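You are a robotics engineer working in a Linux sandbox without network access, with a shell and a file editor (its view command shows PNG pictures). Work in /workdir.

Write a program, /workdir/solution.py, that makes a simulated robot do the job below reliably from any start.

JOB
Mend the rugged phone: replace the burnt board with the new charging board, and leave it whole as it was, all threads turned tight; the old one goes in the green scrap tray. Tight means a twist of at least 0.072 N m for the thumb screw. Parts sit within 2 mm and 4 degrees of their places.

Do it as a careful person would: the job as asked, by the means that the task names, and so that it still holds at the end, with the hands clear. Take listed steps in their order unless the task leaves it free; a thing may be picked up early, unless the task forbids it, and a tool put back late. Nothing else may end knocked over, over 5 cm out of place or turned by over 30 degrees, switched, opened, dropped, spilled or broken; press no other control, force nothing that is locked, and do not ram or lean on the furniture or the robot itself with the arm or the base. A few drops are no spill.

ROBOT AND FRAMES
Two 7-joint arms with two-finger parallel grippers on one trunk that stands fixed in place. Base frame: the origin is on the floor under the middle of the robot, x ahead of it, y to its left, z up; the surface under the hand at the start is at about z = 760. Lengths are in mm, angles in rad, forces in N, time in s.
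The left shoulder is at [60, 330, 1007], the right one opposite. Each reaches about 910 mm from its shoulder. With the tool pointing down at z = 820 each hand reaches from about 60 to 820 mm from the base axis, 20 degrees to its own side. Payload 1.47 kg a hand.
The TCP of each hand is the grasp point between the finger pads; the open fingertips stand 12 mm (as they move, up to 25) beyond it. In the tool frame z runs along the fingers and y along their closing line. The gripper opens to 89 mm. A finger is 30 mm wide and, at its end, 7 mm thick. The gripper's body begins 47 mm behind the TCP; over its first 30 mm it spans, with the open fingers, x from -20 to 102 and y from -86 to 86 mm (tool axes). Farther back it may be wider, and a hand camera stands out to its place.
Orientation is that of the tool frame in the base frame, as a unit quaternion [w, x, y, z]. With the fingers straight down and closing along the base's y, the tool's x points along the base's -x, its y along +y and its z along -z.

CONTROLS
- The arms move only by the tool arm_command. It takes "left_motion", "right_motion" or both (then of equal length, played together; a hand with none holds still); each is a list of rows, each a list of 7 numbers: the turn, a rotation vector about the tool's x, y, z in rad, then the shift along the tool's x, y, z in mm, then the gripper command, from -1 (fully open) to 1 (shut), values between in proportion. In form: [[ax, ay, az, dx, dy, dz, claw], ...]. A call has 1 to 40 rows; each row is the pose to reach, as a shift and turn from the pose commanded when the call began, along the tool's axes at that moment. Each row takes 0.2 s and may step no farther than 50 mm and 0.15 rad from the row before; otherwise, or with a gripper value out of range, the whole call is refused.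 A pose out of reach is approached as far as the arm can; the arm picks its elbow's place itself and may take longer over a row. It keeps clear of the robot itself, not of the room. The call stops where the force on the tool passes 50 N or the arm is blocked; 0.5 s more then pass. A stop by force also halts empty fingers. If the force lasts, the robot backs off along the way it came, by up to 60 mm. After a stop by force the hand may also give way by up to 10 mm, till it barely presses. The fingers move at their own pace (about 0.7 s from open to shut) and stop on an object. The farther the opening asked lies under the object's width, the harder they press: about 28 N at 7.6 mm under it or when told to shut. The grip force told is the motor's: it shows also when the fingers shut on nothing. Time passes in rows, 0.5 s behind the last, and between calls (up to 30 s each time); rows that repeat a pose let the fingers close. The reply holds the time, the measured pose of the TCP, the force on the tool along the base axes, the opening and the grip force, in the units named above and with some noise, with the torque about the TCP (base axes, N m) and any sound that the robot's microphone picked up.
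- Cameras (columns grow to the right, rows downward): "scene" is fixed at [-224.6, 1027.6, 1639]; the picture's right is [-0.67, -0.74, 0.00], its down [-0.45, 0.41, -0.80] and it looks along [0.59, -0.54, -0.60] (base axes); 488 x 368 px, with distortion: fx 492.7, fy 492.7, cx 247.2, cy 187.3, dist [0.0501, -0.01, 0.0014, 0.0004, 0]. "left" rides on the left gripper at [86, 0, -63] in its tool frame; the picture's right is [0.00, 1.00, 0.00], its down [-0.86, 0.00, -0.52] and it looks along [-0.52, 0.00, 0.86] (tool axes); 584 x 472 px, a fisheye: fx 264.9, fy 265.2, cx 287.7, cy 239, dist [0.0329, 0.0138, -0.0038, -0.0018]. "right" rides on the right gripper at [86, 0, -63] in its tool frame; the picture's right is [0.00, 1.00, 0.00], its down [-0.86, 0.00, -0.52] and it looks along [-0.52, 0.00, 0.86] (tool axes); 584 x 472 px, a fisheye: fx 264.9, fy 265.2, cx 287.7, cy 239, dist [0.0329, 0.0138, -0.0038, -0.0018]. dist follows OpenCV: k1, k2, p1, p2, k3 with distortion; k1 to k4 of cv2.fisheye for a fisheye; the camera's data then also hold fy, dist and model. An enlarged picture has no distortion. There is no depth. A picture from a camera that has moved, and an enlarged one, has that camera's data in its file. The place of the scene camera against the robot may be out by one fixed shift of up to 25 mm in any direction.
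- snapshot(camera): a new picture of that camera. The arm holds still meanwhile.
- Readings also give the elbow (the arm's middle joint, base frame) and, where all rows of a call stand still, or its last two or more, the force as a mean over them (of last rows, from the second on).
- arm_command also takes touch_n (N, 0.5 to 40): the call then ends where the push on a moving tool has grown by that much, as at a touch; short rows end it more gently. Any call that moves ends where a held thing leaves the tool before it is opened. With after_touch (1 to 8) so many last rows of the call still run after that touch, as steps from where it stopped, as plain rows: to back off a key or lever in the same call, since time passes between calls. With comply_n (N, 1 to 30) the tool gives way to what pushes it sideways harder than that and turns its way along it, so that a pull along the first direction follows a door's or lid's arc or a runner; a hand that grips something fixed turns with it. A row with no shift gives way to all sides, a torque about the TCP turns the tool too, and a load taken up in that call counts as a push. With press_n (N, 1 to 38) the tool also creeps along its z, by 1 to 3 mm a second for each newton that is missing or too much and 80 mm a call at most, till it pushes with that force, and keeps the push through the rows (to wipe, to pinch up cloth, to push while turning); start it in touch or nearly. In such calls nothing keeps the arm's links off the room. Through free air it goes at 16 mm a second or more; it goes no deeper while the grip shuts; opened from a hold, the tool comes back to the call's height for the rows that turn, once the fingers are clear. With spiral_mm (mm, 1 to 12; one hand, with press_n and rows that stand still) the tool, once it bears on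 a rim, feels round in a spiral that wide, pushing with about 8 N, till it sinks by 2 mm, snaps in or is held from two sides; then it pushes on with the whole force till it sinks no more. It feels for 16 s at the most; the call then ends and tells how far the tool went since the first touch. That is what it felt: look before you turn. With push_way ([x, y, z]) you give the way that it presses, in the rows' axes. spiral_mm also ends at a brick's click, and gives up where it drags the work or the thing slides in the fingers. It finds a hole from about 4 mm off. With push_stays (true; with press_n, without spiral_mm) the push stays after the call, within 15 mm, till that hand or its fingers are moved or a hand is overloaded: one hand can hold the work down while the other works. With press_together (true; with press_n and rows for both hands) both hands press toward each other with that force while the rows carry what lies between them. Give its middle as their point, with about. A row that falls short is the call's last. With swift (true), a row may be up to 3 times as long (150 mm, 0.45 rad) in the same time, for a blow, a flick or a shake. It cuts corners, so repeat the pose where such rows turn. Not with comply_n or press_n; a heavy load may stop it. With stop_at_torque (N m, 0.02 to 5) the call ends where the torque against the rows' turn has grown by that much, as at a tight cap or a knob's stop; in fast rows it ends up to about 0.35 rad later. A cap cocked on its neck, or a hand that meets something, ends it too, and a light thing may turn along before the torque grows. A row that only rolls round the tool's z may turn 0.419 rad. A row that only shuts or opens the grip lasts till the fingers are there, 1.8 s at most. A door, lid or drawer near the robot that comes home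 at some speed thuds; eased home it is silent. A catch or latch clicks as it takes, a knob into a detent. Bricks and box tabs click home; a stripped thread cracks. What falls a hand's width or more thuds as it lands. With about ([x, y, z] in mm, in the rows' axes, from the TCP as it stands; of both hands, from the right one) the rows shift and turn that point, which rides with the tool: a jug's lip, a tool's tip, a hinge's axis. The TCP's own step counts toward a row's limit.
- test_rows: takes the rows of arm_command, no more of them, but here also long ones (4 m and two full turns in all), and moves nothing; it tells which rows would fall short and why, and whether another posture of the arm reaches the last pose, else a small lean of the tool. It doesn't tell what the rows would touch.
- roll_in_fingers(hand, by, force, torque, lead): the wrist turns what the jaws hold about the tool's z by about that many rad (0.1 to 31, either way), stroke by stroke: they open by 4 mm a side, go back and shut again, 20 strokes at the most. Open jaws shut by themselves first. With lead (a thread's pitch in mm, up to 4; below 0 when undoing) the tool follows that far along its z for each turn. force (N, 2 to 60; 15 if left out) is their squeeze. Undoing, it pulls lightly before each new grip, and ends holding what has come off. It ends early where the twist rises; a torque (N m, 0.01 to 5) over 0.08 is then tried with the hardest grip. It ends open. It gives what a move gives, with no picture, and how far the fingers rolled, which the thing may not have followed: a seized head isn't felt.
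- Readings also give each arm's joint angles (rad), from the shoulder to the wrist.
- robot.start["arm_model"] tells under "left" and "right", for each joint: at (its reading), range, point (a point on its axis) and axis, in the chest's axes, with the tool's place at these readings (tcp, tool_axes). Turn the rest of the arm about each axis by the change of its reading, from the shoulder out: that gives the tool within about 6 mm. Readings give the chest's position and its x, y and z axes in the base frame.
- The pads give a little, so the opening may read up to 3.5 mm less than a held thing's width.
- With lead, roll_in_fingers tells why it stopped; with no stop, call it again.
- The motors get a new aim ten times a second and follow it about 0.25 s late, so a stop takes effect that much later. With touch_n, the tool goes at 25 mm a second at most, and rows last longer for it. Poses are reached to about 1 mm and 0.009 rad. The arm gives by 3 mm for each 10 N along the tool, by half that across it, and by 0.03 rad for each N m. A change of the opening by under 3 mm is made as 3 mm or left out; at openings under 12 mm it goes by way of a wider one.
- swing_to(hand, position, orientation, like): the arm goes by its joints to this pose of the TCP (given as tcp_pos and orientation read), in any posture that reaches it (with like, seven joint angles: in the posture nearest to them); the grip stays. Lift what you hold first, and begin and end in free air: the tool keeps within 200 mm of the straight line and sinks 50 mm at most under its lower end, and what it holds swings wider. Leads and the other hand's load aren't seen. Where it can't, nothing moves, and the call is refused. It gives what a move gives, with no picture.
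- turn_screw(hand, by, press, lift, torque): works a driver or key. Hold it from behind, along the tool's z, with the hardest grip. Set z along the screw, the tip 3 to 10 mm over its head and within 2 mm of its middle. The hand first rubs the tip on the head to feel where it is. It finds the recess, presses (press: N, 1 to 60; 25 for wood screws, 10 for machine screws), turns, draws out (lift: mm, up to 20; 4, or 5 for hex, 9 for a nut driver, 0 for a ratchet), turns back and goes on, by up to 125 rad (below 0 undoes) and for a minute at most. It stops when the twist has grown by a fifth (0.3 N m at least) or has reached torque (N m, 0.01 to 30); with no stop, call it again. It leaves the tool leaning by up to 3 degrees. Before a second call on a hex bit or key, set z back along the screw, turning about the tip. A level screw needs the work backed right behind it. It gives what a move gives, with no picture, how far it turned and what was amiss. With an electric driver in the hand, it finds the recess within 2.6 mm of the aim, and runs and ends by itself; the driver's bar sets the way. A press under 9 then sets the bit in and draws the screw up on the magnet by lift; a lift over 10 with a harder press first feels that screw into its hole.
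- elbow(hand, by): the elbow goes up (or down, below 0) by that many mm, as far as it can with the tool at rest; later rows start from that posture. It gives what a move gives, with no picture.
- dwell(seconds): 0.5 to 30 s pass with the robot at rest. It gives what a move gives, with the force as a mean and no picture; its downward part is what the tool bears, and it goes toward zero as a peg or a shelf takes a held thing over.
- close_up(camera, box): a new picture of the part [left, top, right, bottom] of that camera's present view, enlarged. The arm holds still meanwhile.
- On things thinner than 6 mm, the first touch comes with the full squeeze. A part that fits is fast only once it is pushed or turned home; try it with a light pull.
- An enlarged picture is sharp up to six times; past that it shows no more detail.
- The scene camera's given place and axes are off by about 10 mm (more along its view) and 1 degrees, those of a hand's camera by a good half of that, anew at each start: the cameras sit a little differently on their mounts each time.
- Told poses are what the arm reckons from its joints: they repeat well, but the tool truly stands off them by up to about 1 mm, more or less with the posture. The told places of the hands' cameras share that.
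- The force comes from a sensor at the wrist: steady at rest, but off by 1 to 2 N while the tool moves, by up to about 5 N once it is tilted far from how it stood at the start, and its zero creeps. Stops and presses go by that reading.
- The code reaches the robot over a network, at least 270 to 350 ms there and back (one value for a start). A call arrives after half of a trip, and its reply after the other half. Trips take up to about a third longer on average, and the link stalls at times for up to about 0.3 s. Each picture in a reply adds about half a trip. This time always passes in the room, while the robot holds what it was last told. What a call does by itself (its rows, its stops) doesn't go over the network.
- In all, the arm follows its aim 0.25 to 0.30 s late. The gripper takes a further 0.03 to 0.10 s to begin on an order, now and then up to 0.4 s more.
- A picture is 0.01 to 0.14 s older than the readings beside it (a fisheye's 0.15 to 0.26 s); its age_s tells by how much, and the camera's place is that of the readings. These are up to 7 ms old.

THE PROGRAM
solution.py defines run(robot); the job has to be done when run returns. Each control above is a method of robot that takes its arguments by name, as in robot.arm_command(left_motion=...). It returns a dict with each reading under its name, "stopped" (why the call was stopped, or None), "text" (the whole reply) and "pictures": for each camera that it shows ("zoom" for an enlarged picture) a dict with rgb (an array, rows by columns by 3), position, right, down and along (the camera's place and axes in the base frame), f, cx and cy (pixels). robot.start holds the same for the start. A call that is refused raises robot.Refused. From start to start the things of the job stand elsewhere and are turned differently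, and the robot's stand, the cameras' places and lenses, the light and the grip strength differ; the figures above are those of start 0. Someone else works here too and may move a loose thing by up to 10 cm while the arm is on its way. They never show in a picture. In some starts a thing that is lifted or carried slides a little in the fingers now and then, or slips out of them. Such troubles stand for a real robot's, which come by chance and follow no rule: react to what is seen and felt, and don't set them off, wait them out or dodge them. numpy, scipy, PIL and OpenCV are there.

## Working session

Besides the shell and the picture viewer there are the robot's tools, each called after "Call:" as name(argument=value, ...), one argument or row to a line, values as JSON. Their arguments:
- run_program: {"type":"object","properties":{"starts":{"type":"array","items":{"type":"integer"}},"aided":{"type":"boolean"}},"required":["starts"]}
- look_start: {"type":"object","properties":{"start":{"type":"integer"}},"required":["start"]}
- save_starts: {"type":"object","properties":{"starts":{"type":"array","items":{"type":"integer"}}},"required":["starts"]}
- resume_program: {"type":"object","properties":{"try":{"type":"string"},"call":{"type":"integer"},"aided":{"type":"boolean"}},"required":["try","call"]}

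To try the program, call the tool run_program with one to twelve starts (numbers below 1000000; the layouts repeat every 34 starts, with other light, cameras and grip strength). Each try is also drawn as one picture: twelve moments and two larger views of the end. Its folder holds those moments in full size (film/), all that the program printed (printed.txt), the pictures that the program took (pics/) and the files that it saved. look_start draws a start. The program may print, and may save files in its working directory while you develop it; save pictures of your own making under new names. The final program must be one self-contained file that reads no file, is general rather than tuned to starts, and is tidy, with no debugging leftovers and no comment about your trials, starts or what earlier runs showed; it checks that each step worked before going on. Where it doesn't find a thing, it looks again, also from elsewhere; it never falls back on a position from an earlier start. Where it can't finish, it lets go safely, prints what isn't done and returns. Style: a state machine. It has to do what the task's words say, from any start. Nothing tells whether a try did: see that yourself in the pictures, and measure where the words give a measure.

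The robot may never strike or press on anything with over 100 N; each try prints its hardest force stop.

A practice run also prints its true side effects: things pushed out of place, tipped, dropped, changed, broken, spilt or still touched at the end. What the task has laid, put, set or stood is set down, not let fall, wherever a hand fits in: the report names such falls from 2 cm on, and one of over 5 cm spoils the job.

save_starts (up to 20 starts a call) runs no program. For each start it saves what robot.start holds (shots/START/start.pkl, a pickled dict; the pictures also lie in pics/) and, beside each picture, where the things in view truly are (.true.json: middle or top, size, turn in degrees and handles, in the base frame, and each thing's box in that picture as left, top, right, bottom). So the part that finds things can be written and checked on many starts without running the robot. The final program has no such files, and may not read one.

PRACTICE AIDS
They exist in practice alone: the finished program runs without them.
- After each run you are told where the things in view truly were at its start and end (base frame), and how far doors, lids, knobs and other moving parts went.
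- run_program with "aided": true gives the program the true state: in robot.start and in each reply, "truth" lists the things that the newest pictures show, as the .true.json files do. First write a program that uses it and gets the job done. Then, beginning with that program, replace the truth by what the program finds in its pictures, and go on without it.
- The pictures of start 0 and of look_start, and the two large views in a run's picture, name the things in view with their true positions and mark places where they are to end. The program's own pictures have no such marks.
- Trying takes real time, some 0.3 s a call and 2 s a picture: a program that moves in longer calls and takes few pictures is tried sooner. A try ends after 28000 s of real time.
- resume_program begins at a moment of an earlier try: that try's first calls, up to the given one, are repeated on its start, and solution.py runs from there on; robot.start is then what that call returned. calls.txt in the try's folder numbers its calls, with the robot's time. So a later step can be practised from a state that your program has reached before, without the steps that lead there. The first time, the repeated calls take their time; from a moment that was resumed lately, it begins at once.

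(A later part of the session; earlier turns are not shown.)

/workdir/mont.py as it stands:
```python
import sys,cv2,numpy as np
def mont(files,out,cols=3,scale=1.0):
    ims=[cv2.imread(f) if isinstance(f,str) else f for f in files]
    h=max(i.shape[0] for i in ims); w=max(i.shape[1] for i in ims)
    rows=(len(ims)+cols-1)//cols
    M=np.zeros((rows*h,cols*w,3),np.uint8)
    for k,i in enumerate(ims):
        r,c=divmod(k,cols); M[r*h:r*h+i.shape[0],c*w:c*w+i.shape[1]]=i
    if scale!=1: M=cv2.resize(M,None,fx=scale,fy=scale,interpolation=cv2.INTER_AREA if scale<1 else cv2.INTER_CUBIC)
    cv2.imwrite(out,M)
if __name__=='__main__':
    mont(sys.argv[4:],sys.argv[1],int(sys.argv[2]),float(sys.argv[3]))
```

View /workdir/v/m1.png

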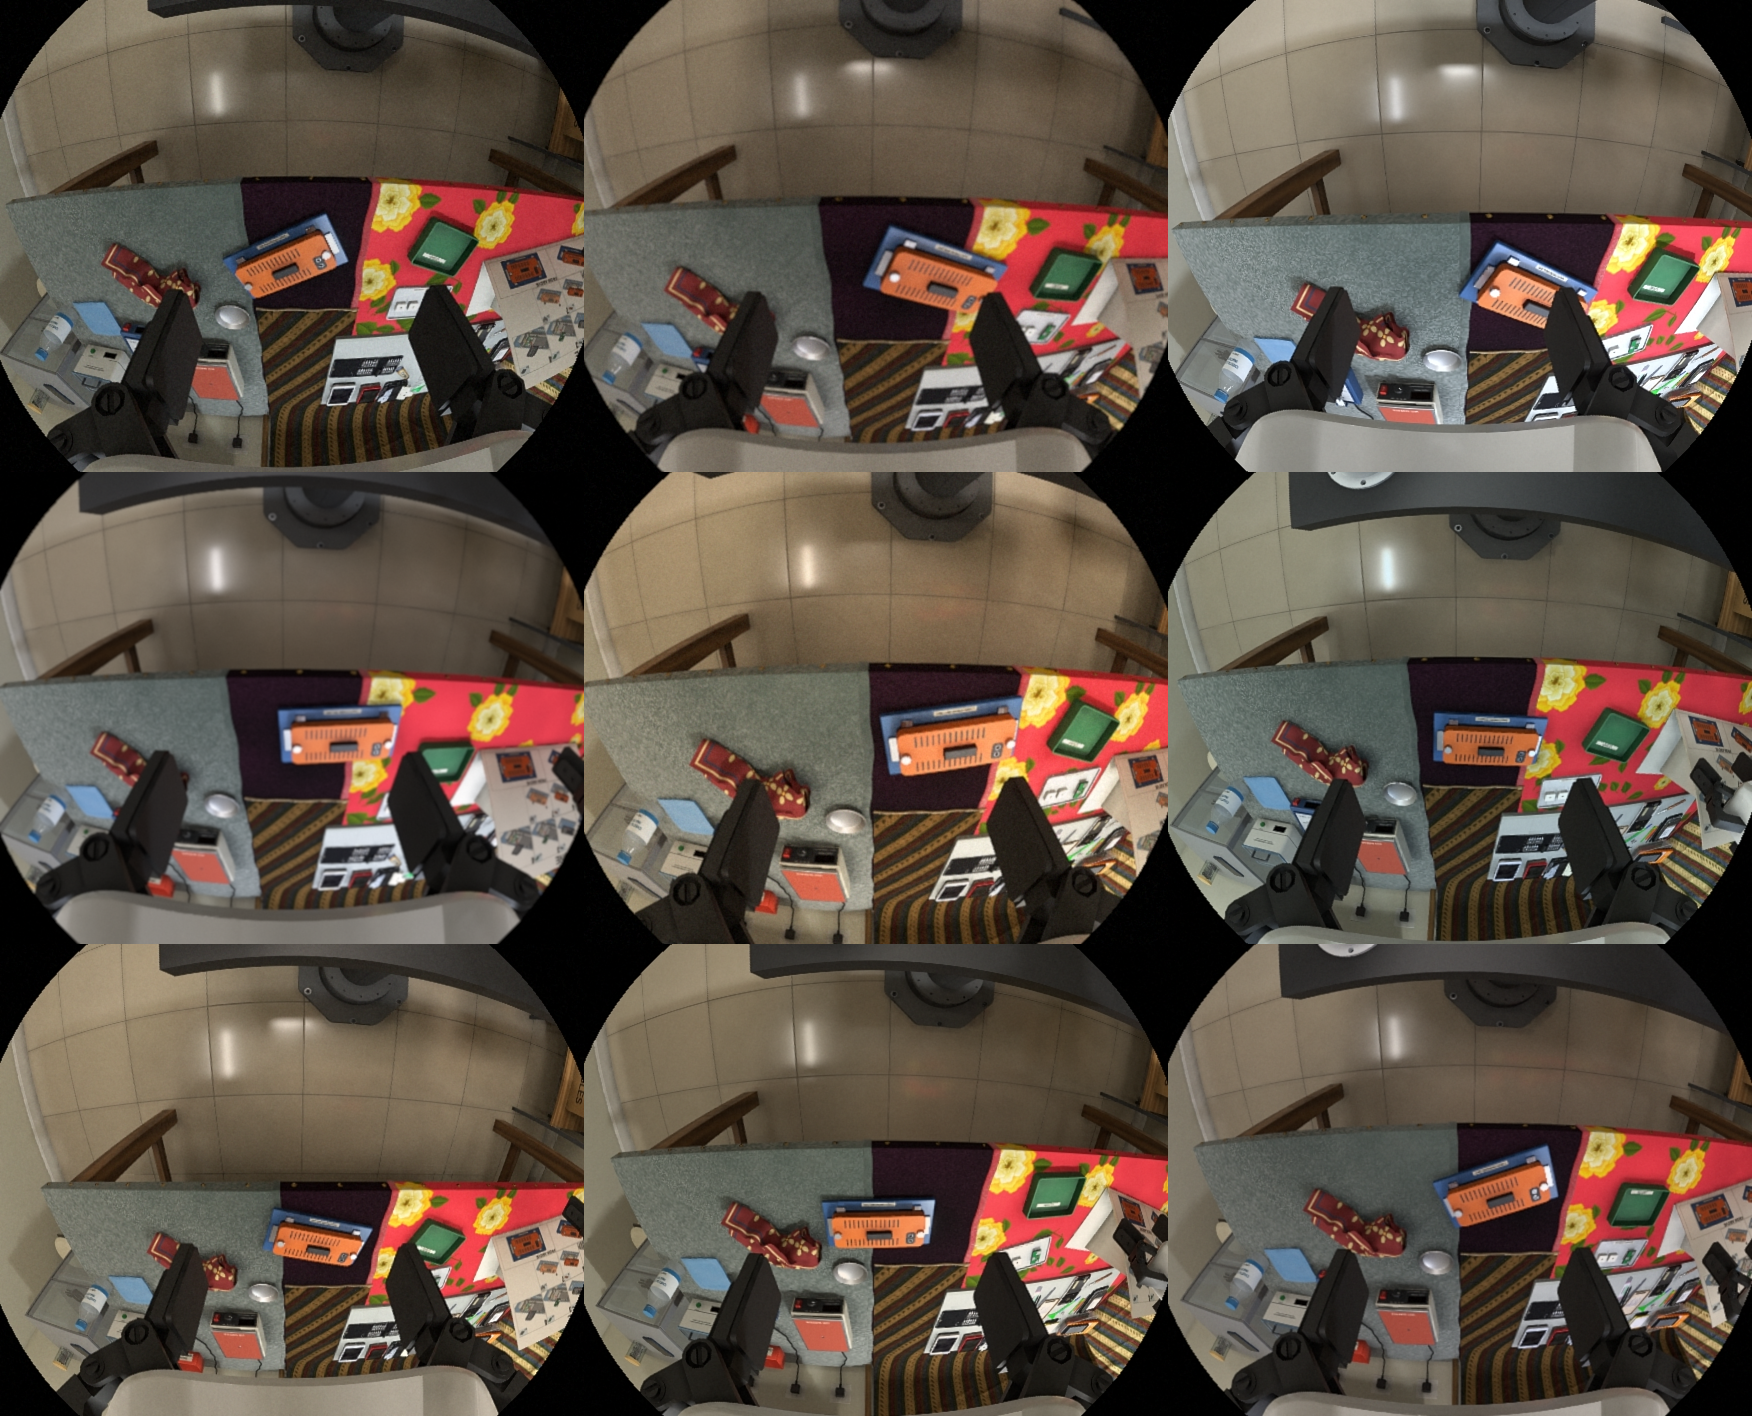

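View /workdir/v/m2.png

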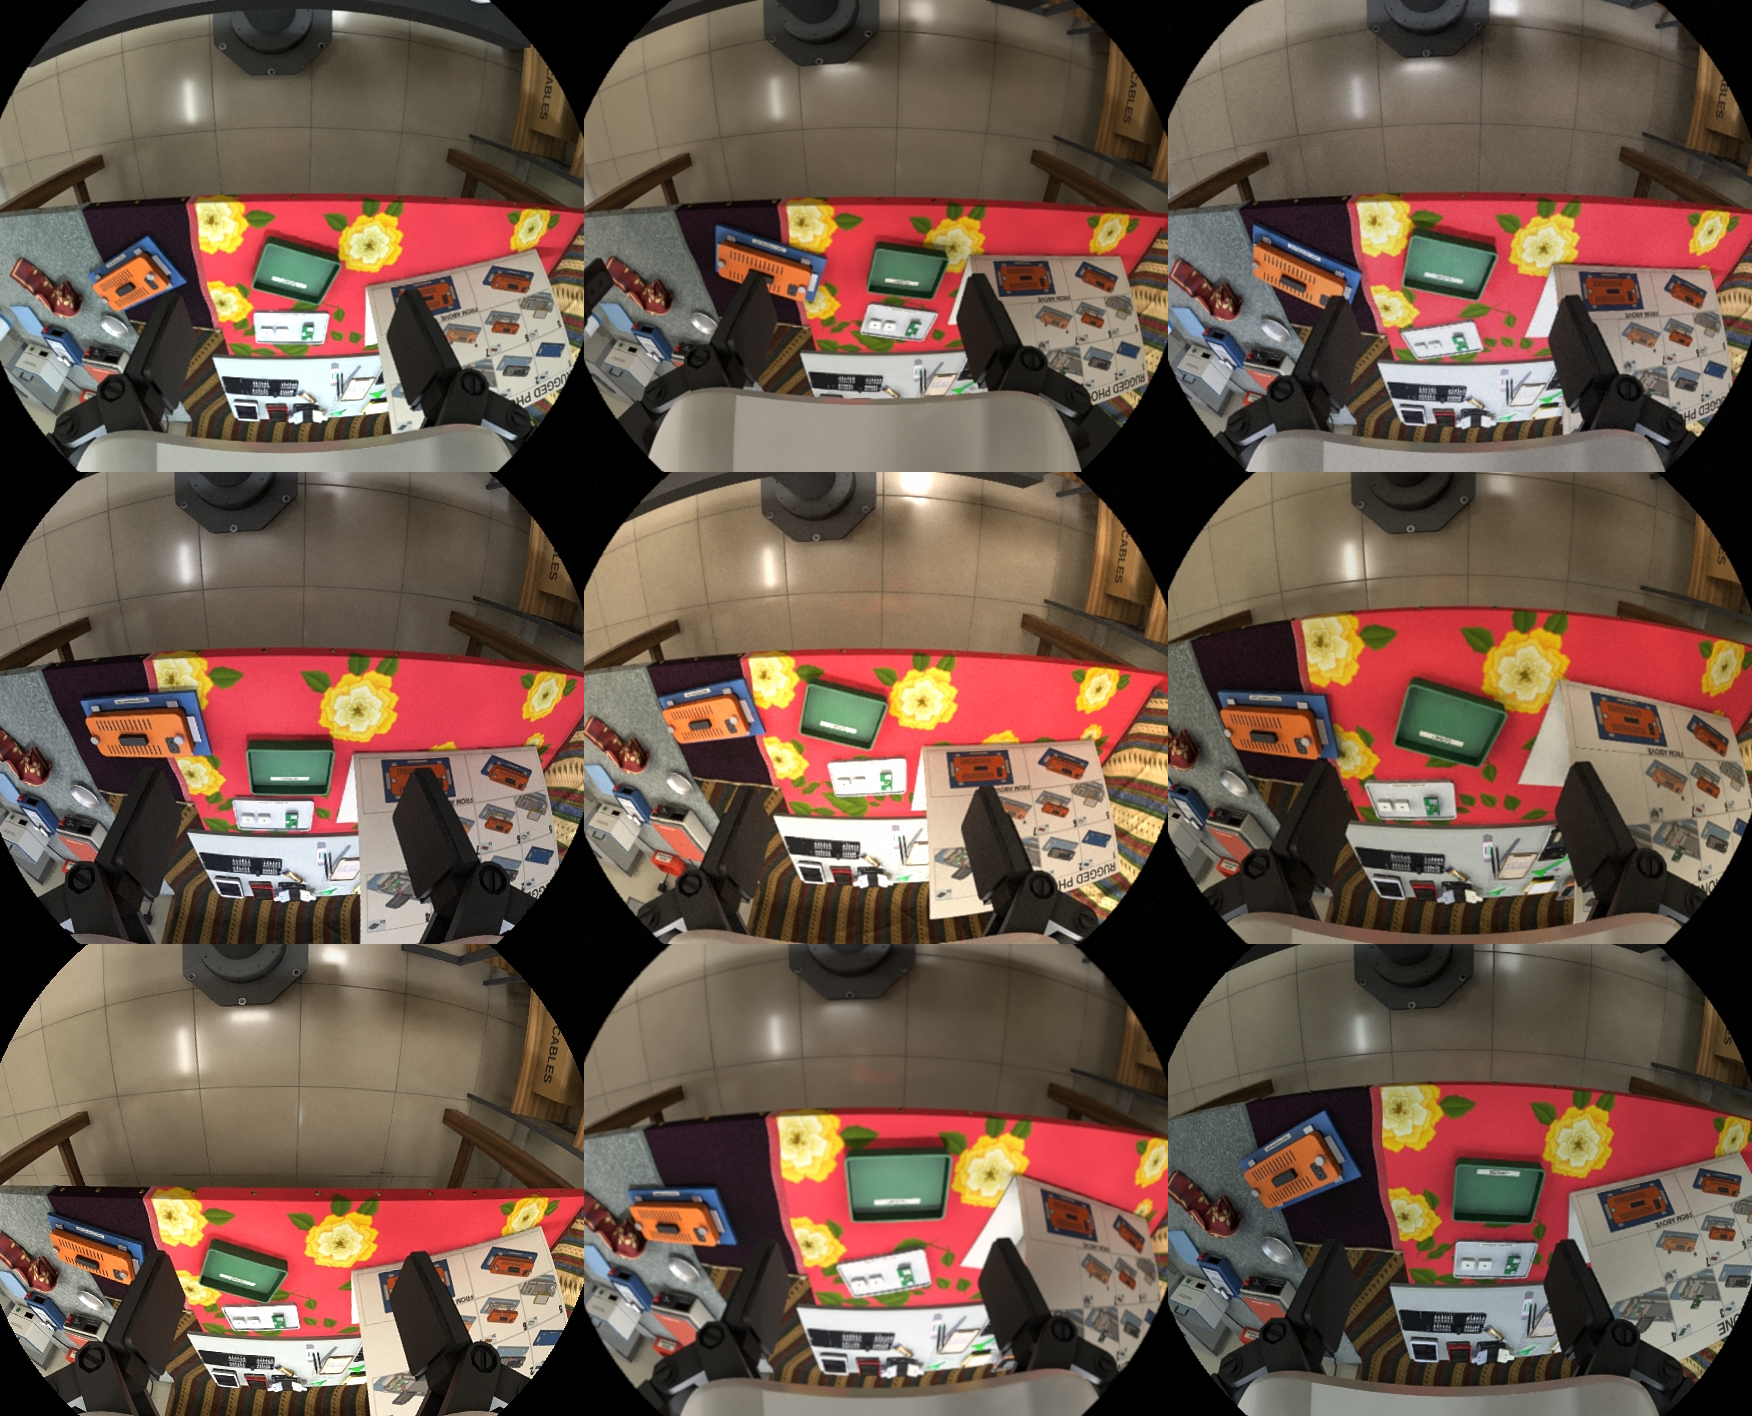

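```bash
cd /workdir; cat > xlib.py <<'E'
import numpy as np, cv2, pickle
from scipy.spatial.transform import Rotation as Rot
def Rq(q): return Rot.from_quat([q[1],q[2],q[3],q[0]]).as_matrix()
def down(yaw):
    # tool down; yaw 0: closing along base y, tool x = -base x
    return Rot.from_euler('z',yaw).as_matrix()@np.diag([-1.,1,-1])
def claw(w): return float(np.clip(1-2*w/88.8,-1,1))
class Bot:
    def __init__(s,robot):
        s.r=robot; s.last=robot.start; s.g={'left':-1.,'right':-1.}; s.n=0
        for h in s.g:
            if s.last[h+'_finger_force']>5: s.g[h]=1.
            else: s.g[h]=claw(s.last[h+'_width'])
    def pose(s,h): return np.array(s.last[h+'_tcp_pos'],float),Rq(s.last[h+'_orientation'])
    def note(s,tag,h,rep):
        s.last=rep
        print(tag,h,'t',rep['time_s'],rep[h+'_tcp_pos'],'F',rep[h+'_ft_force'],'M',rep[h+'_moment'],'w',rep[h+'_width'],rep[h+'_finger_force'],'stop:',rep['stopped'], {k:v for k,v in rep.items() if 'sound' in k or 'heard' in k})
        return rep
    def move(s,h,p=None,R=None,g=None,step=40.,hold=0,**kw):
        p0,R0=s.pose(h)
        p=p0 if p is None else np.array(p,float); R=R0 if R is None else R
        if g is not None: s.g[h]=g
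        d=R0.T@(p-p0); rv=Rot.from_matrix(R0.T@R).as_rotvec()
        n=int(max(1,np.ceil(np.linalg.norm(d)/step),np.ceil(np.linalg.norm(rv)/0.14)))
        n=min(n,40-hold)
        rows=[[*(rv*k/n),*(d*k/n),s.g[h]] for k in range(1,n+1)]
        rows+= [rows[-1]]*hold
        rows=[[float(v) for v in r] for r in rows]
        return s.note('move',h,s.r.arm_command(**{h+'_motion':rows},**kw))
    def grip(s,h,w,n=4):
        s.g[h]=claw(w)
        return s.note('grip',h,s.r.arm_command(**{h+'_motion':[[0,0,0,0,0,0,s.g[h]]]*n}))
    def keep(s,name,pic,rep=None):
        pickle.dump({'pic':pic,'rep':{k:v for k,v in (rep or s.last).items() if k!='pictures'}},open(name+'.pkl','wb'))
        cv2.imwrite(name+'.png',pic['rgb'][...,::-1])
    def snap(s,cam,name):
        rep=s.r.snapshot(camera=cam); s.keep(name,rep['pictures'][cam],rep); return rep['pictures'][cam]
    def zoom(s,cam,box,name):
        rep=s.r.close_up(camera=cam,box=[int(v) for v in box]); s.keep(name,rep['pictures']['zoom'],rep); return rep['pictures']['zoom']
def project(pic,P):
    P=np.atleast_2d(np.array(P,float))-pic['position']
    x,y,z=P@pic['right'],P@pic['down'],P@pic['along']
    fy=pic.get('fy',pic['f'])
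    if pic.get('model')=='fisheye':
        r=np.hypot(x,y)+1e-9; t=np.arctan2(r,z); k=pic['dist']
        td=t*(1+k[0]*t**2+k[1]*t**4+k[2]*t**6+k[3]*t**8)
        u,v=x/r*td,y/r*td
    else:
        u,v=x/z,y/z
        if pic.get('model')=='radial':
            k=pic['dist']; r2=u*u+v*v; s=1+k[0]*r2+k[1]*r2**2
            u,v=u*s+2*k[2]*u*v+k[3]*(r2+2*u*u),v*s+k[2]*(r2+2*v*v)+2*k[3]*u*v
    return np.c_[pic['cx']+pic['f']*u,pic['cy']+fy*v]
def thing(rep,name):
    t=rep['truth']; t=t['things'] if isinstance(t,dict) else t
    return [x for x in t if x['name']==name]
def boxaround(pic,P,half):
    u,v=project(pic,P)[0]
    u=np.clip(u,half,pic['rgb'].shape[1]-half); v=np.clip(v,half*.8,pic['rgb'].shape[0]-half*.8)
    return [u-half,v-half*.8,u+half,v+half*.8]
E
cat > x1.py <<'E'
def run(robot):
    b=Bot(robot)
    print(robot.start['truth'])
    z=b.zoom('scene',[30,120,240,305],'leaf_all')
    print({k:(v if k!='rgb' else v.shape) for k,v in z.items()})
    for i,bx in enumerate([[45,165,135,240],[105,145,195,220],[150,125,240,200],[65,225,155,300],[140,190,230,265]]):
        b.zoom('scene',bx,f'leaf{i}')
    ph=thing(robot.start,'rugged phone')[0]; c=np.array(ph['centre']); yaw=np.radians(ph['yaw']+90)
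    rep=b.move('right',c+[0,0,110],down(yaw))
    print(rep['text']); print(rep.keys(), rep['pictures'].keys())
    p=b.snap('right','phone')
    b.zoom('right',boxaround(p,c,150),'phone_z')
    for i,t in enumerate(thing(robot.start,'thumb screw')):
        b.zoom('right',boxaround(p,t['centre'],45),f'screw{i}')
    b.zoom('right',boxaround(p,c,60),'phone_z2')
    c=np.array(thing(robot.start,'charging board')[0]['centre'])
    b.move('left',c+[-10,-30,110],down(0))
    p=b.snap('left','spare')
    b.zoom('left',boxaround(p,c+[0,-35,0],130),'spare_z')
    b.zoom('left',boxaround(p,c,50),'spare_z2')
    b.move('left',[450,330,1080],down(0))
    b.move('left',[500,400,1080],Rot.from_euler('x',0.6).as_matrix()@down(np.pi/2))
    p=b.snap('left','leafl')
E
cat xlib.py x1.py > solution.py
```

```text
(no output)
```

Call:
run_program(
  starts=[0],
  aided=true,
)

```text
start 0: the program ran to its end; ended at 22 s after 19 calls; force stops 0; side effects: none; picture: runs/003_start0/film.png
truly, at the start (base frame, mm): phone holder middle [541.0, -2.0, 769.0], turned -64.0 degrees; rugged phone middle [541.0, -2.0, 783.0], turned -64.0 degrees; charging board middle [676.0, 279.0, 774.0], turned -82.0 degrees; back shell middle [541.0, -2.0, 794.0], turned -64.0 degrees; thumb screw middle [507.0, 67.0, 797.0], turned -64.0 degrees; thumb screw middle [575.0, -71.0, 797.0], turned -64.0 degrees; green scrap tray top [490.0, 213.0, 764.0], turned -95.0 degrees; scrap tray middle [490.0, 213.0, 772.0], turned -95.0 degrees; red cloth middle [609.0, -368.0, 786.0], its own corners [[618.0, -289.0, 762.0], [630.0, -373.0, 775.0], [559.0, -437.0, 760.0], [539.0, -471.0, 812.0]], 22% lying open; screw dish middle [715.0, -225.0, 767.0], turned -90.0 degrees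; spare part tray middle [675.0, 243.0, 767.0], turned -82.0 degrees
truly, at the end (base frame, mm): phone holder middle [541.0, -2.0, 769.0], turned -64.0 degrees; rugged phone middle [541.0, -2.0, 783.0], turned -64.0 degrees; charging board middle [676.0, 279.0, 774.0], turned -82.0 degrees; back shell middle [541.0, -2.0, 794.0], turned -64.0 degrees; thumb screw middle [507.0, 67.0, 797.0], turned -64.0 degrees; thumb screw middle [575.0, -71.0, 797.0], turned -64.0 degrees; green scrap tray top [490.0, 213.0, 764.0], turned -95.0 degrees; scrap tray middle [490.0, 213.0, 772.0], turned -95.0 degrees; spare part tray middle [675.0, 243.0, 767.0], turned -82.0 degrees; screw dish middle [715.0, -225.0, 767.0], turned -90.0 degrees; rugged phone leaflet middle [631.0, 590.0, 893.0], turned -85.0 degrees; red cloth middle [609.0, -368.0, 786.0], its own corners [[618.0, -289.0, 762.0], [630.0, -373.0, 775.0], [559.0, -437.0, 760.0], [539.0, -471.0, 812.0]], 22% lying open; wallet flap middle [939.0, 45.0, 773.0], turned to 0.0 degrees (shut 178.0, open 0.0); temperature dial middle [813.0, -328.0, 790.0], turned to 0.0 degrees (shut 0.0, open 120.0); speaker module middle [811.0, 477.0, 778.0], turned -90.0 degrees; bit wallet middle [945.0, 148.0, 778.0], turned -93.0 degrees
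truly, parts that move: wallet flap turns from 178 (shut) to 0 (open) degrees: 0 at the start, 0 to 0 on the way, 0 at the end; temperature dial turns from 0 (shut) to 120 (open) degrees: 0 at the start, 0 to 0 on the way, 0 at the end; tweezer leg turns from 0 (shut) to 3 (open) degrees: -0 at the start, -0 to -0 on the way, -0 at the end
0]}, {'name': 'red cloth', 'centre': [609.0, -368.0, 786.0], 'corners': [[662.0, -307.0, 790.0], [589.0, -283.0, 800.0], [518.0, -456.0, 775.0], [603.0, -493.0, 770.0]], 'top_z': 831.0, 'own_corners': [[618.0, -289.0, 762.0], [630.0, -373.0, 775.0], [559.0, -437.0, 760.0], [539.0, -471.0, 812.0]], 'lies_open': 0.22}, {'name': 'screw dish', 'centre': [715.0, -225.0, 767.0], 'size': [80.0, 78.0, 14.0], 'yaw': -90.0, 'tilt': 0, 'foot_top_z': [760.0, 774.0]}, {'name': 'spare part tray', 'centre': [675.0, 243.0, 767.0], 'size': [150.0, 100.0, 14.0], 'yaw': -82.0, 'tilt': 0, 'foot_top_z': [760.0, 774.0]}]
{'position': array([-224.6, 1027.6, 1639. ]), 'right': array([-0.6731, -0.7395,  0.    ]), 'down': array([-0.4474,  0.4073, -0.7962]), 'along': array([ 0.5888, -0.5359, -0.605 ]), 'f': 994.1, 'cx': 468.3, 'cy': 135.6, 'age_s': 0.087, 'rgb': (372, 488, 3)}
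move right t 5.6 [540.8, -1.8, 892.3] F [0.0, 0.0, -0.3] M [0.01, 0.0, 0.0] w 88.8 0.1 stop: None {}
time_s: 5.6
left_tcp_pos: [399.9, 232.7, 1084.5]
left_orientation: [0.001, -0.002, 1.0, 0.0]
left_ft_force: [0.0, 0.2, -0.2]
left_moment: [-0.03, -0.01, 0.0]
left_width: 88.8
left_finger_force: 0.1
left_joint angles: [0.627, -0.442, -0.271, 2.112, -0.115, 1.457, -2.744]
left_elbow: [4.0, 387.9, 1294.1]
right_tcp_pos: [540.8, -1.8, 892.3]
right_orientation: [-0.001, -0.223, 0.975, 0.001]
right_ft_force: [0.0, 0.0, -0.3]
right_moment: [0.01, 0.0, 0.0]
right_width: 88.8
right_finger_force: 0.1
right_joint angles: [0.768, 0.45, -0.202, 1.669, 0.105, 1.035, -3.061]
right_elbow: [192.9, -217.1, 1248.0]
right joints allow a turn about the tool's z of: [6.283, 0.0]
chest position: [0.0, -0.1, 1007.1]
chest axes: [[1.0, 0.0001, 0.0], [-0.0001, 1.0, 0.0], [0.0, 0.0, 1.0]]
dict_keys(['stopped', 'text', 'time_s', 'left_tcp_pos', 'left_orientation', 'left_ft_force', 'left_moment', 'left_width', 'left_finger_force', 'left_joint angles', 'left_elbow', 'right_tcp_pos', 'right_orientation', 'right_ft_force', 'right_moment', 'right_width', 'right_finger_force', 'right_joint angles', 'right_elbow', "right joints allow a turn about the tool's z of", 'chest position', 'chest axes', 'truth', 'pictures']) dict_keys([])
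move left t 11.3 [666.2, 248.7, 885.4] F [-0.1, 0.1, 0.5] M [-0.01, -0.02, 0.0] w 88.8 0.4 stop: None {}
move left t 17.8 [450.3, 331.2, 1078.2] F [0.1, 0.1, -0.1] M [-0.02, 0.01, -0.01] w 88.8 0.1 stop: None {}
move left t 21.1 [500.4, 399.3, 1080.5] F [-0.2, 0.1, 0.0] M [-0.03, -0.04, -0.02] w 88.8 0.0 stop: None {}
```

```bash
cd /workdir; ls runs/003_start0 runs/003_start0/*/; cat runs/003_start0/calls.txt; cd runs/003_start0; python3 ../../mont.py ../../v/a.png 3 1.2 leaf_all.png leaf0.png leaf1.png leaf2.png leaf3.png leaf4.png;  python3 ../../mont.py ../../v/b.png 3 1 phone.png phone_z.png phone_z2.png screw0.png screw1.png spare.png spare_z.png spare_z2.png leafl.png
```

```text
runs/003_start0:
calls.txt
film
film.png
leaf0.pkl
leaf0.png
leaf1.pkl
leaf1.png
leaf2.pkl
leaf2.png
leaf3.pkl
leaf3.png
leaf4.pkl
leaf4.png
leaf_all.pkl
leaf_all.png
leafl.pkl
leafl.png
phone.pkl
phone.png
phone_z.pkl
phone_z.png
phone_z2.pkl
phone_z2.png
pics
printed.txt
screw0.pkl
screw0.png
screw1.pkl
screw1.png
solution.py
spare.pkl
spare.png
spare_z.pkl
spare_z.png
spare_z2.pkl
spare_z2.png

runs/003_start0/film/:
00_0s.png
01_0s.png
02_6s.png
03_6s.png
04_6s.png
05_11s.png
06_11s.png
07_18s.png
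08_18s.png
09_18s.png
10_22s.png
11_22s.png

runs/003_start0/pics/:
000_left.json
000_left.png
000_right.json
000_right.png
000_scene.json
000_scene.png
001_zoom.json
001_zoom.png
002_zoom.json
002_zoom.png
003_zoom.json
003_zoom.png
004_zoom.json
004_zoom.png
005_zoom.json
005_zoom.png
006_zoom.json
006_zoom.png
009_right.json
009_right.png
010_zoom.json
010_zoom.png
011_zoom.json
011_zoom.png
012_zoom.json
012_zoom.png
013_zoom.json
013_zoom.png
016_left.json
016_left.png
017_zoom.json
017_zoom.png
018_zoom.json
018_zoom.png
022_left.json
022_left.png
1 0.2 s close_up
2 0.8 s close_up
3 1.3 s close_up
4 1.9 s close_up
5 2.4 s close_up
6 3.1 s close_up
7 5.6 s arm_command
8 6.0 s snapshot
9 6.5 s close_up
10 7.1 s close_up
11 7.8 s close_up
12 8.3 s close_up
13 11.3 s arm_command
14 11.7 s snapshot
15 12.2 s close_up
16 12.8 s close_up
17 17.8 s arm_command
18 21.1 s arm_command
19 21.5 s snapshot
```

View /workdir/v/a.png

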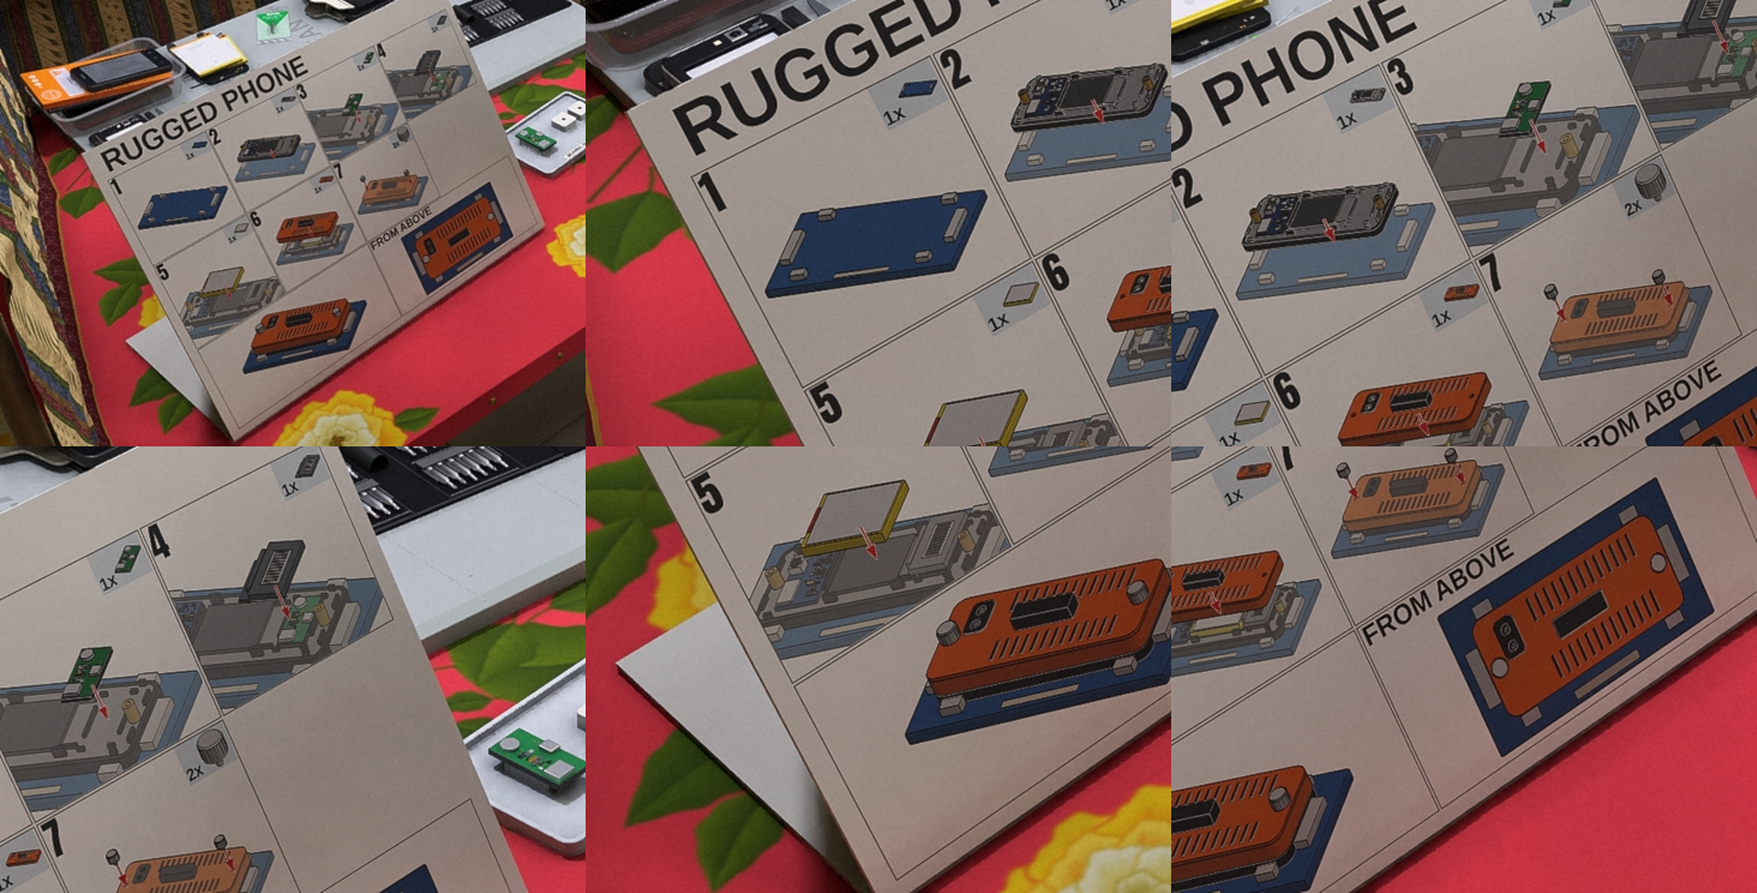

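View /workdir/v/b.png

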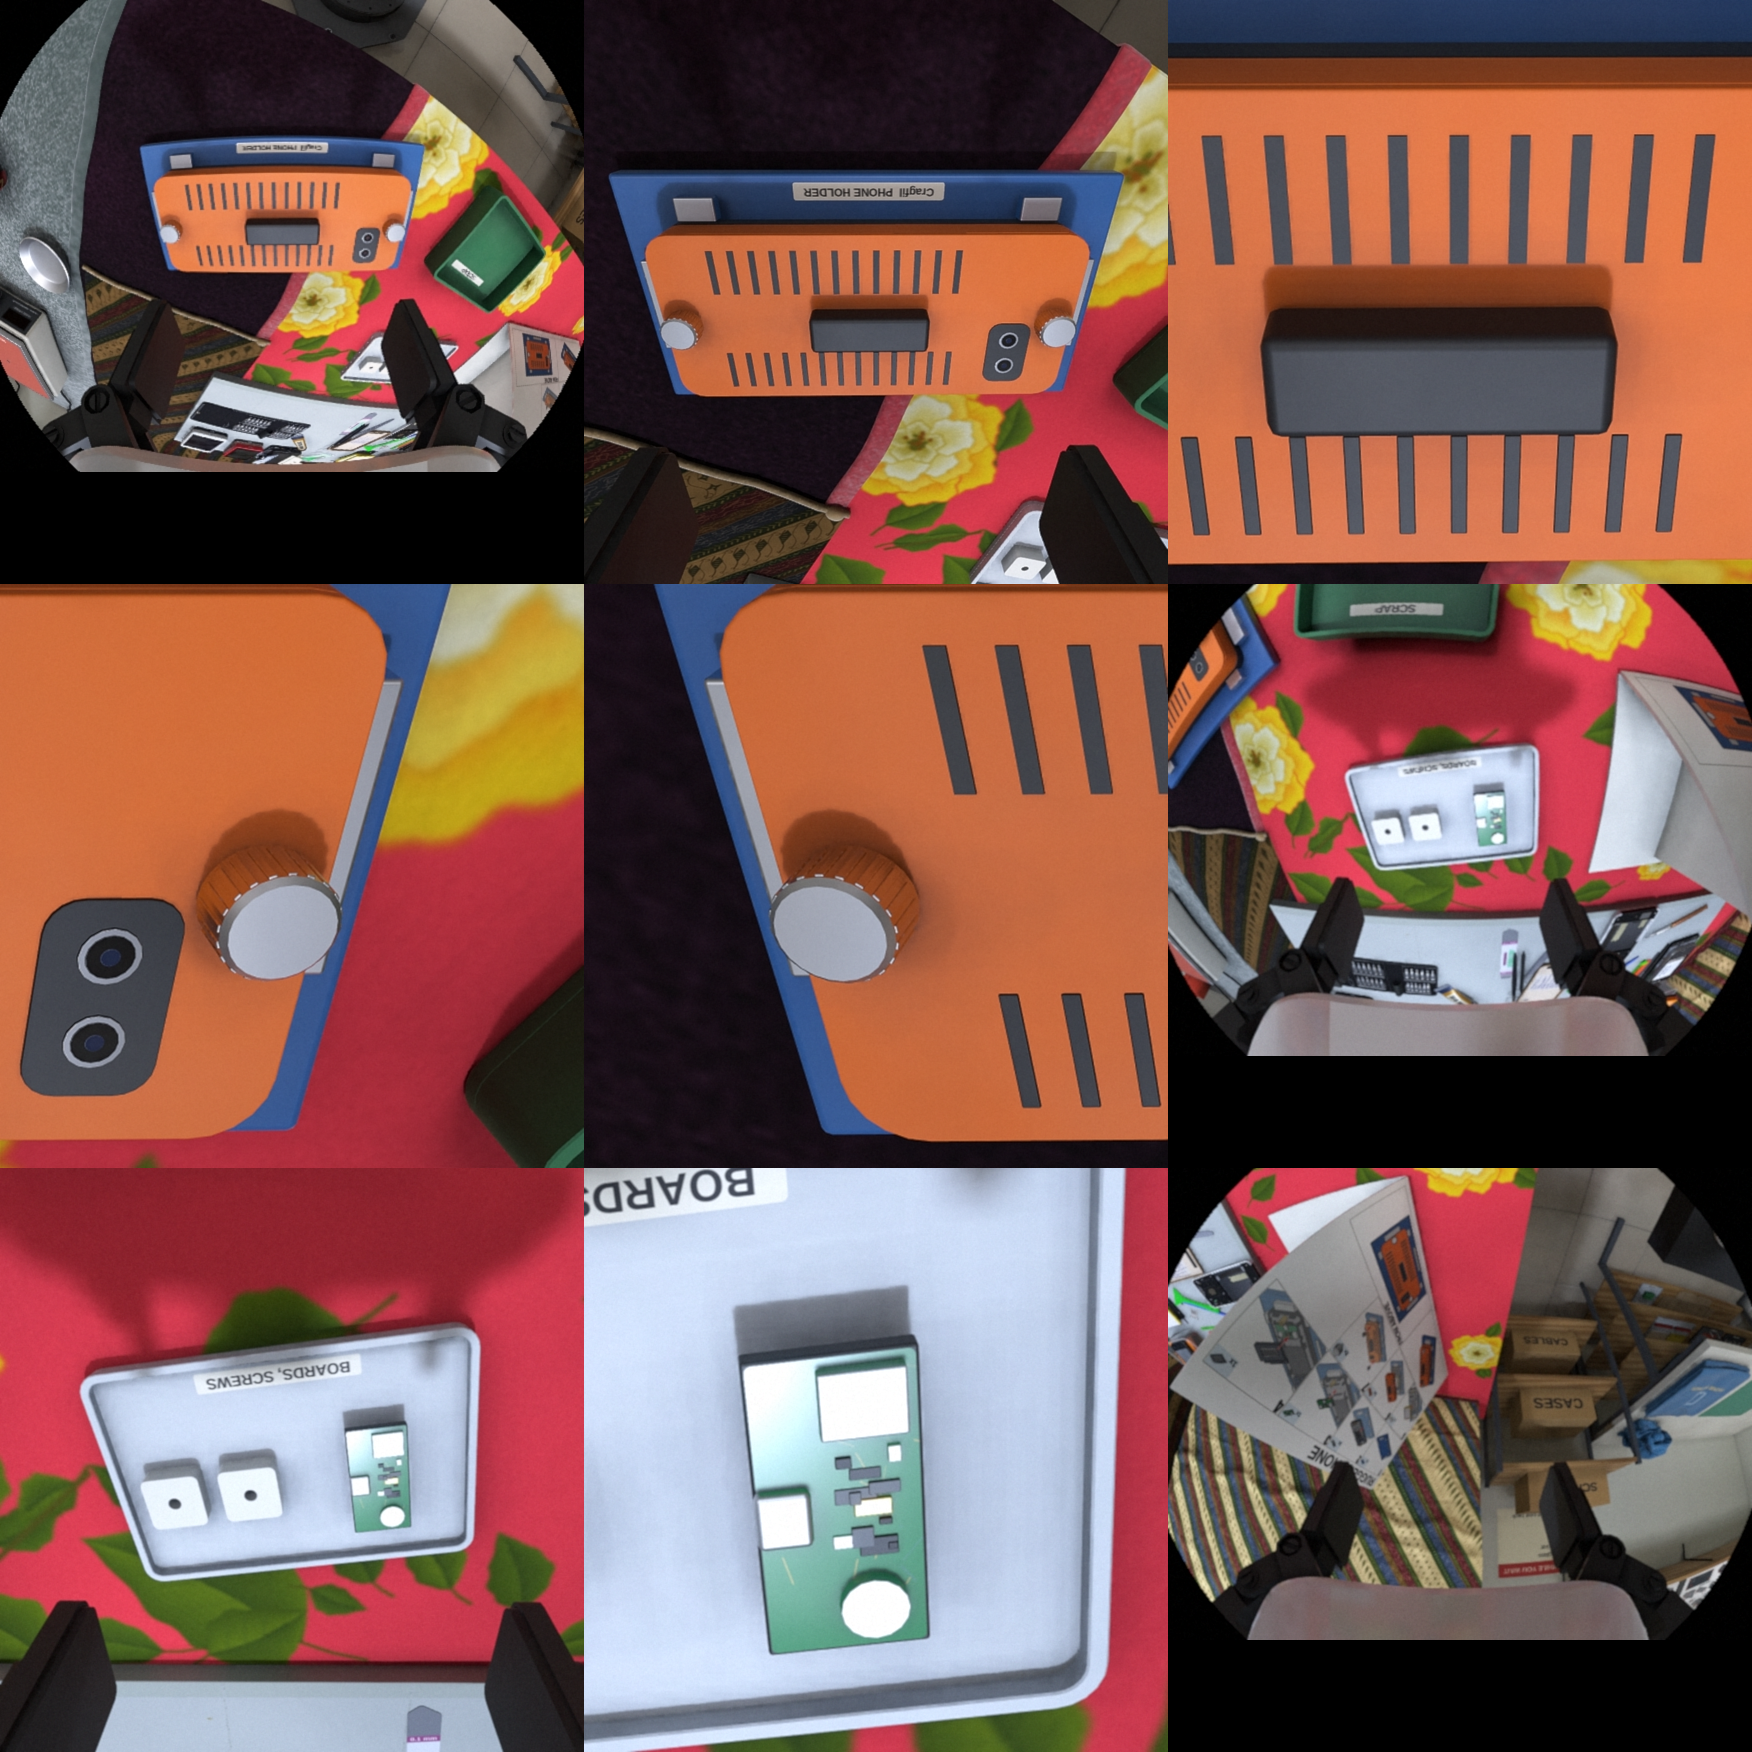

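```bash
cd /workdir; cat > x2.py <<'E'
def tell(rep,names):
    for n in names:
        for t in thing(rep,n): print('   TRUE',n,t.get('centre'),t.get('size'),t.get('yaw'),t.get('tilt'),t.get('foot_top_z'))
def run(robot):
    b=Bot(robot)
    b.move('left',[440,560,1000],Rot.from_euler('y',-0.5).as_matrix()@down(0))
    p=b.snap('left','leafl')
    for i,P in enumerate([[660,560,950],[660,480,950],[620,700,890]]):
        b.zoom('left',boxaround(p,P,60),f'leaf{i}')
    b.move('left',[400,330,1080],down(0))
    for w in (88.8,56,40,26,14,0):
        b.move('right',[500,-200,795],down(0),g=claw(w),hold=3)
        b.move('right',[500,-200,765],touch_n=3,step=2)
        r=b.note('dwell','right',robot.dwell(seconds=0.5))
        b.move('right',[500,-200,795])
    b.move('right',[500,-200,860])
    s=np.array(sorted(thing(robot.start,'thumb screw'),key=lambda t:t['centre'][1])[0]['centre'])
    b.move('right',[s[0],s[1],860],down(-0.9),g=claw(28),hold=3)
    b.move('right',[s[0],s[1],822],step=10)
    b.snap('right','at_screw')
    b.grip('right',8)
    b.snap('right','at_screw2')
    rep=robot.roll_in_fingers(hand='right',by=-12,lead=-0.7,force=25); print(rep['text']); b.note('roll','right',rep)
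    b.snap('right','after_roll'); tell(robot.snapshot(camera='right'),['thumb screw'])
E
cat xlib.py x2.py > solution.py
```

```text
(no output)
```

Call:
run_program(
  starts=[0],
  aided=true,
)

```text
start 0: the program ran to its end; ended at 120 s after 39 calls; force stops 0; side effects: none; picture: runs/004_start0/film.png
truly, at the start (base frame, mm): phone holder middle [541.0, -2.0, 769.0], turned -64.0 degrees; rugged phone middle [541.0, -2.0, 783.0], turned -64.0 degrees; charging board middle [676.0, 279.0, 774.0], turned -82.0 degrees; back shell middle [541.0, -2.0, 794.0], turned -64.0 degrees; thumb screw middle [507.0, 67.0, 797.0], turned -64.0 degrees; thumb screw middle [575.0, -71.0, 797.0], turned -64.0 degrees; green scrap tray top [490.0, 213.0, 764.0], turned -95.0 degrees; scrap tray middle [490.0, 213.0, 772.0], turned -95.0 degrees; red cloth middle [609.0, -368.0, 786.0], its own corners [[618.0, -289.0, 762.0], [630.0, -373.0, 775.0], [559.0, -437.0, 760.0], [539.0, -471.0, 812.0]], 22% lying open; screw dish middle [715.0, -225.0, 767.0], turned -90.0 degrees; spare part tray middle [675.0, 243.0, 767.0], turned -82.0 degrees
truly, at the end (base frame, mm): phone holder middle [541.0, -2.0, 769.0], turned -64.0 degrees; rugged phone middle [541.0, -2.0, 783.0], turned -64.0 degrees; charging board middle [676.0, 279.0, 774.0], turned -82.0 degrees; back shell middle [541.0, -2.0, 794.0], turned -64.0 degrees; thumb screw middle [507.0, 68.0, 797.0], turned -64.0 degrees; thumb screw middle [574.0, -71.0, 798.0], turned -97.0 degrees; green scrap tray top [490.0, 213.0, 764.0], turned -95.0 degrees; screw dish middle [715.0, -225.0, 767.0], turned -90.0 degrees; red cloth middle [609.0, -368.0, 786.0], its own corners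 [[618.0, -289.0, 762.0], [630.0, -373.0, 775.0], [559.0, -437.0, 760.0], [539.0, -471.0, 812.0]], 22% lying open; scrap tray middle [490.0, 213.0, 772.0], turned -95.0 degrees; spare part tray middle [675.0, 243.0, 767.0], turned -82.0 degrees; temperature dial middle [813.0, -328.0, 790.0], turned to 0.0 degrees (shut 0.0, open 120.0); wallet flap middle [939.0, 45.0, 773.0], turned to 0.0 degrees (shut 178.0, open 0.0); warming plate switch middle [822.0, -365.0, 791.0], turned to -12.0 degrees (shut -12.0, open 12.0); rugged phone leaflet middle [631.0, 590.0, 893.0], turned -85.0 degrees; warming plate middle [930.0, -310.0, 795.0], turned -88.0 degrees
truly, parts that move: temperature dial turns from 0 (shut) to 120 (open) degrees: 0 at the start, 0 to 0 on the way, 0 at the end; warming plate switch turns from -12 (shut) to 12 (open) degrees: -12 at the start, -12 to -12 on the way, -12 at the end; charger switch turns from -12 (shut) to 12 (open) degrees: -12 at the start, -12 to -12 on the way, -12 at the end; wallet flap turns from 178 (shut) to 0 (open) degrees: 0 at the start, 0 to 0 on the way, 0 at the end
w 14.0 0.1 stop: stopped in row 7 (right hand): the force on the tool changed by as much as was asked; the commanded pose now lies on the row's line, as far along as the tool got {}
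dwell right t 42.8 [500.3, -199.3, 785.4] F [0.0, 0.0, 0.2] M [-0.02, -0.01, 0.0] w 14.0 0.1 stop: None {}
move right t 44.0 [499.1, -200.1, 795.1] F [-0.2, 0.1, 0.1] M [-0.02, -0.03, 0.0] w 14.0 0.1 stop: None {}
move right t 45.8 [501.0, -200.2, 794.9] F [-0.2, 0.1, -0.1] M [-0.01, -0.03, -0.01] w 0.0 22.5 stop: None {}
move right t 48.1 [500.2, -199.9, 784.5] F [0.0, 0.2, 0.3] M [-0.03, -0.01, 0.0] w 0.0 22.3 stop: stopped in row 7 (right hand): the force on the tool changed by as much as was asked; the commanded pose now lies on the row's line, as far along as the tool got {}
dwell right t 49.5 [500.1, -200.0, 784.5] F [0.0, 0.1, 0.3] M [-0.01, 0.0, 0.0] w 0.0 22.6 stop: None {}
move right t 50.5 [499.5, -200.3, 795.2] F [-0.3, 0.0, -0.1] M [-0.01, -0.05, 0.0] w 0.0 22.6 stop: None {}
move right t 51.9 [500.2, -199.7, 859.9] F [-0.4, 0.2, 0.0] M [-0.03, -0.07, 0.0] w 0.0 22.1 stop: None {}
move right t 54.9 [575.4, -70.6, 859.5] F [0.0, 0.0, 0.0] M [-0.01, -0.01, 0.0] w 28.1 0.2 stop: None {}
move right t 56.6 [575.9, -71.8, 822.4] F [-0.1, 0.0, 0.2] M [0.0, -0.02, 0.0] w 28.1 0.0 stop: None {}
grip right t 59.3 [575.7, -71.7, 822.2] F [0.0, 0.0, 0.2] M [-0.01, -0.02, 0.01] w 14.0 18.1 stop: None {}
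time_s: 118.4
left_tcp_pos: [400.4, 329.6, 1080.7]
left_orientation: [-0.002, 0.0, 1.0, -0.001]
left_ft_force: [0.0, 0.0, -0.2]
left_mean force: [-0.05, 0.09, -0.24]
left_moment: [0.0, 0.01, 0.0]
left_width: 88.8
left_finger_force: 0.1
left_joint angles: [1.0, -0.675, -0.696, 2.135, -0.41, 1.56, -2.714]
left_elbow: [5.9, 476.1, 1260.9]
right_tcp_pos: [574.6, -70.9, 823.1]
right_orientation: [-0.002, 0.671, 0.741, -0.007]
right_ft_force: [-0.3, -0.1, 0.1]
right_mean force: [-0.09, -0.15, -0.04]
right_moment: [0.02, -0.05, -0.01]
right_width: 21.9
right_finger_force: 0.2
right_joint angles: [0.408, 0.527, 0.068, 1.749, -0.049, 0.88, -1.171]
right_elbow: [236.0, -250.2, 1233.9]
chest position: [0.0, -0.1, 1007.1]
chest axes: [[1.0, 0.0, 0.0], [0.0, 1.0, 0.0], [0.0, 0.0, 1.0]]
fingers rolled: -12.008
strokes: 5
roll right t 118.4 [574.6, -70.9, 823.1] F [-0.3, -0.1, 0.1] M [0.02, -0.05, -0.01] w 21.9 0.2 stop: None {}
   TRUE thumb screw [507.0, 68.0, 797.0] [14.0, 14.0, 16.0] -64.0 0 [789.0, 805.0]
   TRUE thumb screw [574.0, -71.0, 798.0] [14.0, 14.0, 16.0] -97.0 0 [791.0, 806.0]
```

```bash
cd /workdir/runs/004_start0; grep -E "^(dwell|move.*stopped)" printed.txt | cut -c1-130; tail -8 calls.txt; python3 ../../mont.py ../../v/a.png 3 1 leaf0.png leaf1.png leaf2.png at_screw.png at_screw2.png after_roll.png
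```

```text
move right t 14.4 [500.5, -199.4, 772.2] F [-0.1, 0.1, 0.5] M [-0.01, -0.03, 0.01] w 88.8 0.0 stop: stopped in row 13 (right hand)
dwell right t 15.8 [500.5, -199.4, 772.2] F [-0.1, 0.0, 0.2] M [-0.01, -0.02, 0.0] w 88.8 0.0 stop: None {}
move right t 21.4 [499.6, -199.7, 782.2] F [-0.1, 0.1, 0.1] M [-0.01, -0.02, 0.0] w 55.9 0.0 stop: stopped in row 9 (right hand): 
dwell right t 22.7 [499.7, -199.7, 782.1] F [-0.3, 0.2, 0.4] M [-0.03, -0.02, 0.0] w 55.9 0.0 stop: None {}
move right t 28.2 [500.3, -200.2, 784.3] F [-0.2, 0.2, 0.4] M [-0.02, -0.02, -0.01] w 40.0 0.0 stop: stopped in row 8 (right hand)
dwell right t 29.6 [500.2, -200.2, 784.3] F [0.0, 0.2, 0.3] M [-0.01, -0.02, 0.0] w 40.0 0.0 stop: None {}
move right t 34.9 [499.5, -200.1, 785.3] F [-0.2, -0.1, 0.7] M [-0.01, -0.01, 0.0] w 25.9 0.0 stop: stopped in row 8 (right hand):
dwell right t 36.2 [499.5, -200.1, 785.3] F [-0.2, -0.1, 0.3] M [0.0, -0.02, 0.0] w 25.9 0.1 stop: None {}
move right t 41.5 [500.2, -199.4, 785.4] F [-0.4, -0.1, 0.4] M [0.0, -0.01, 0.0] w 14.0 0.1 stop: stopped in row 7 (right hand): t
dwell right t 42.8 [500.3, -199.3, 785.4] F [0.0, 0.0, 0.2] M [-0.02, -0.01, 0.0] w 14.0 0.1 stop: None {}
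move right t 48.1 [500.2, -199.9, 784.5] F [0.0, 0.2, 0.3] M [-0.03, -0.01, 0.0] w 0.0 22.3 stop: stopped in row 7 (right hand): t
dwell right t 49.5 [500.1, -200.0, 784.5] F [0.0, 0.1, 0.3] M [-0.01, 0.0, 0.0] w 0.0 22.6 stop: None {}
32 54.9 s arm_command
33 56.6 s arm_command
34 56.9 s snapshot
35 59.3 s arm_command
36 59.7 s snapshot
37 118.4 s roll_in_fingers
38 118.7 s snapshot
39 119.3 s snapshot
```

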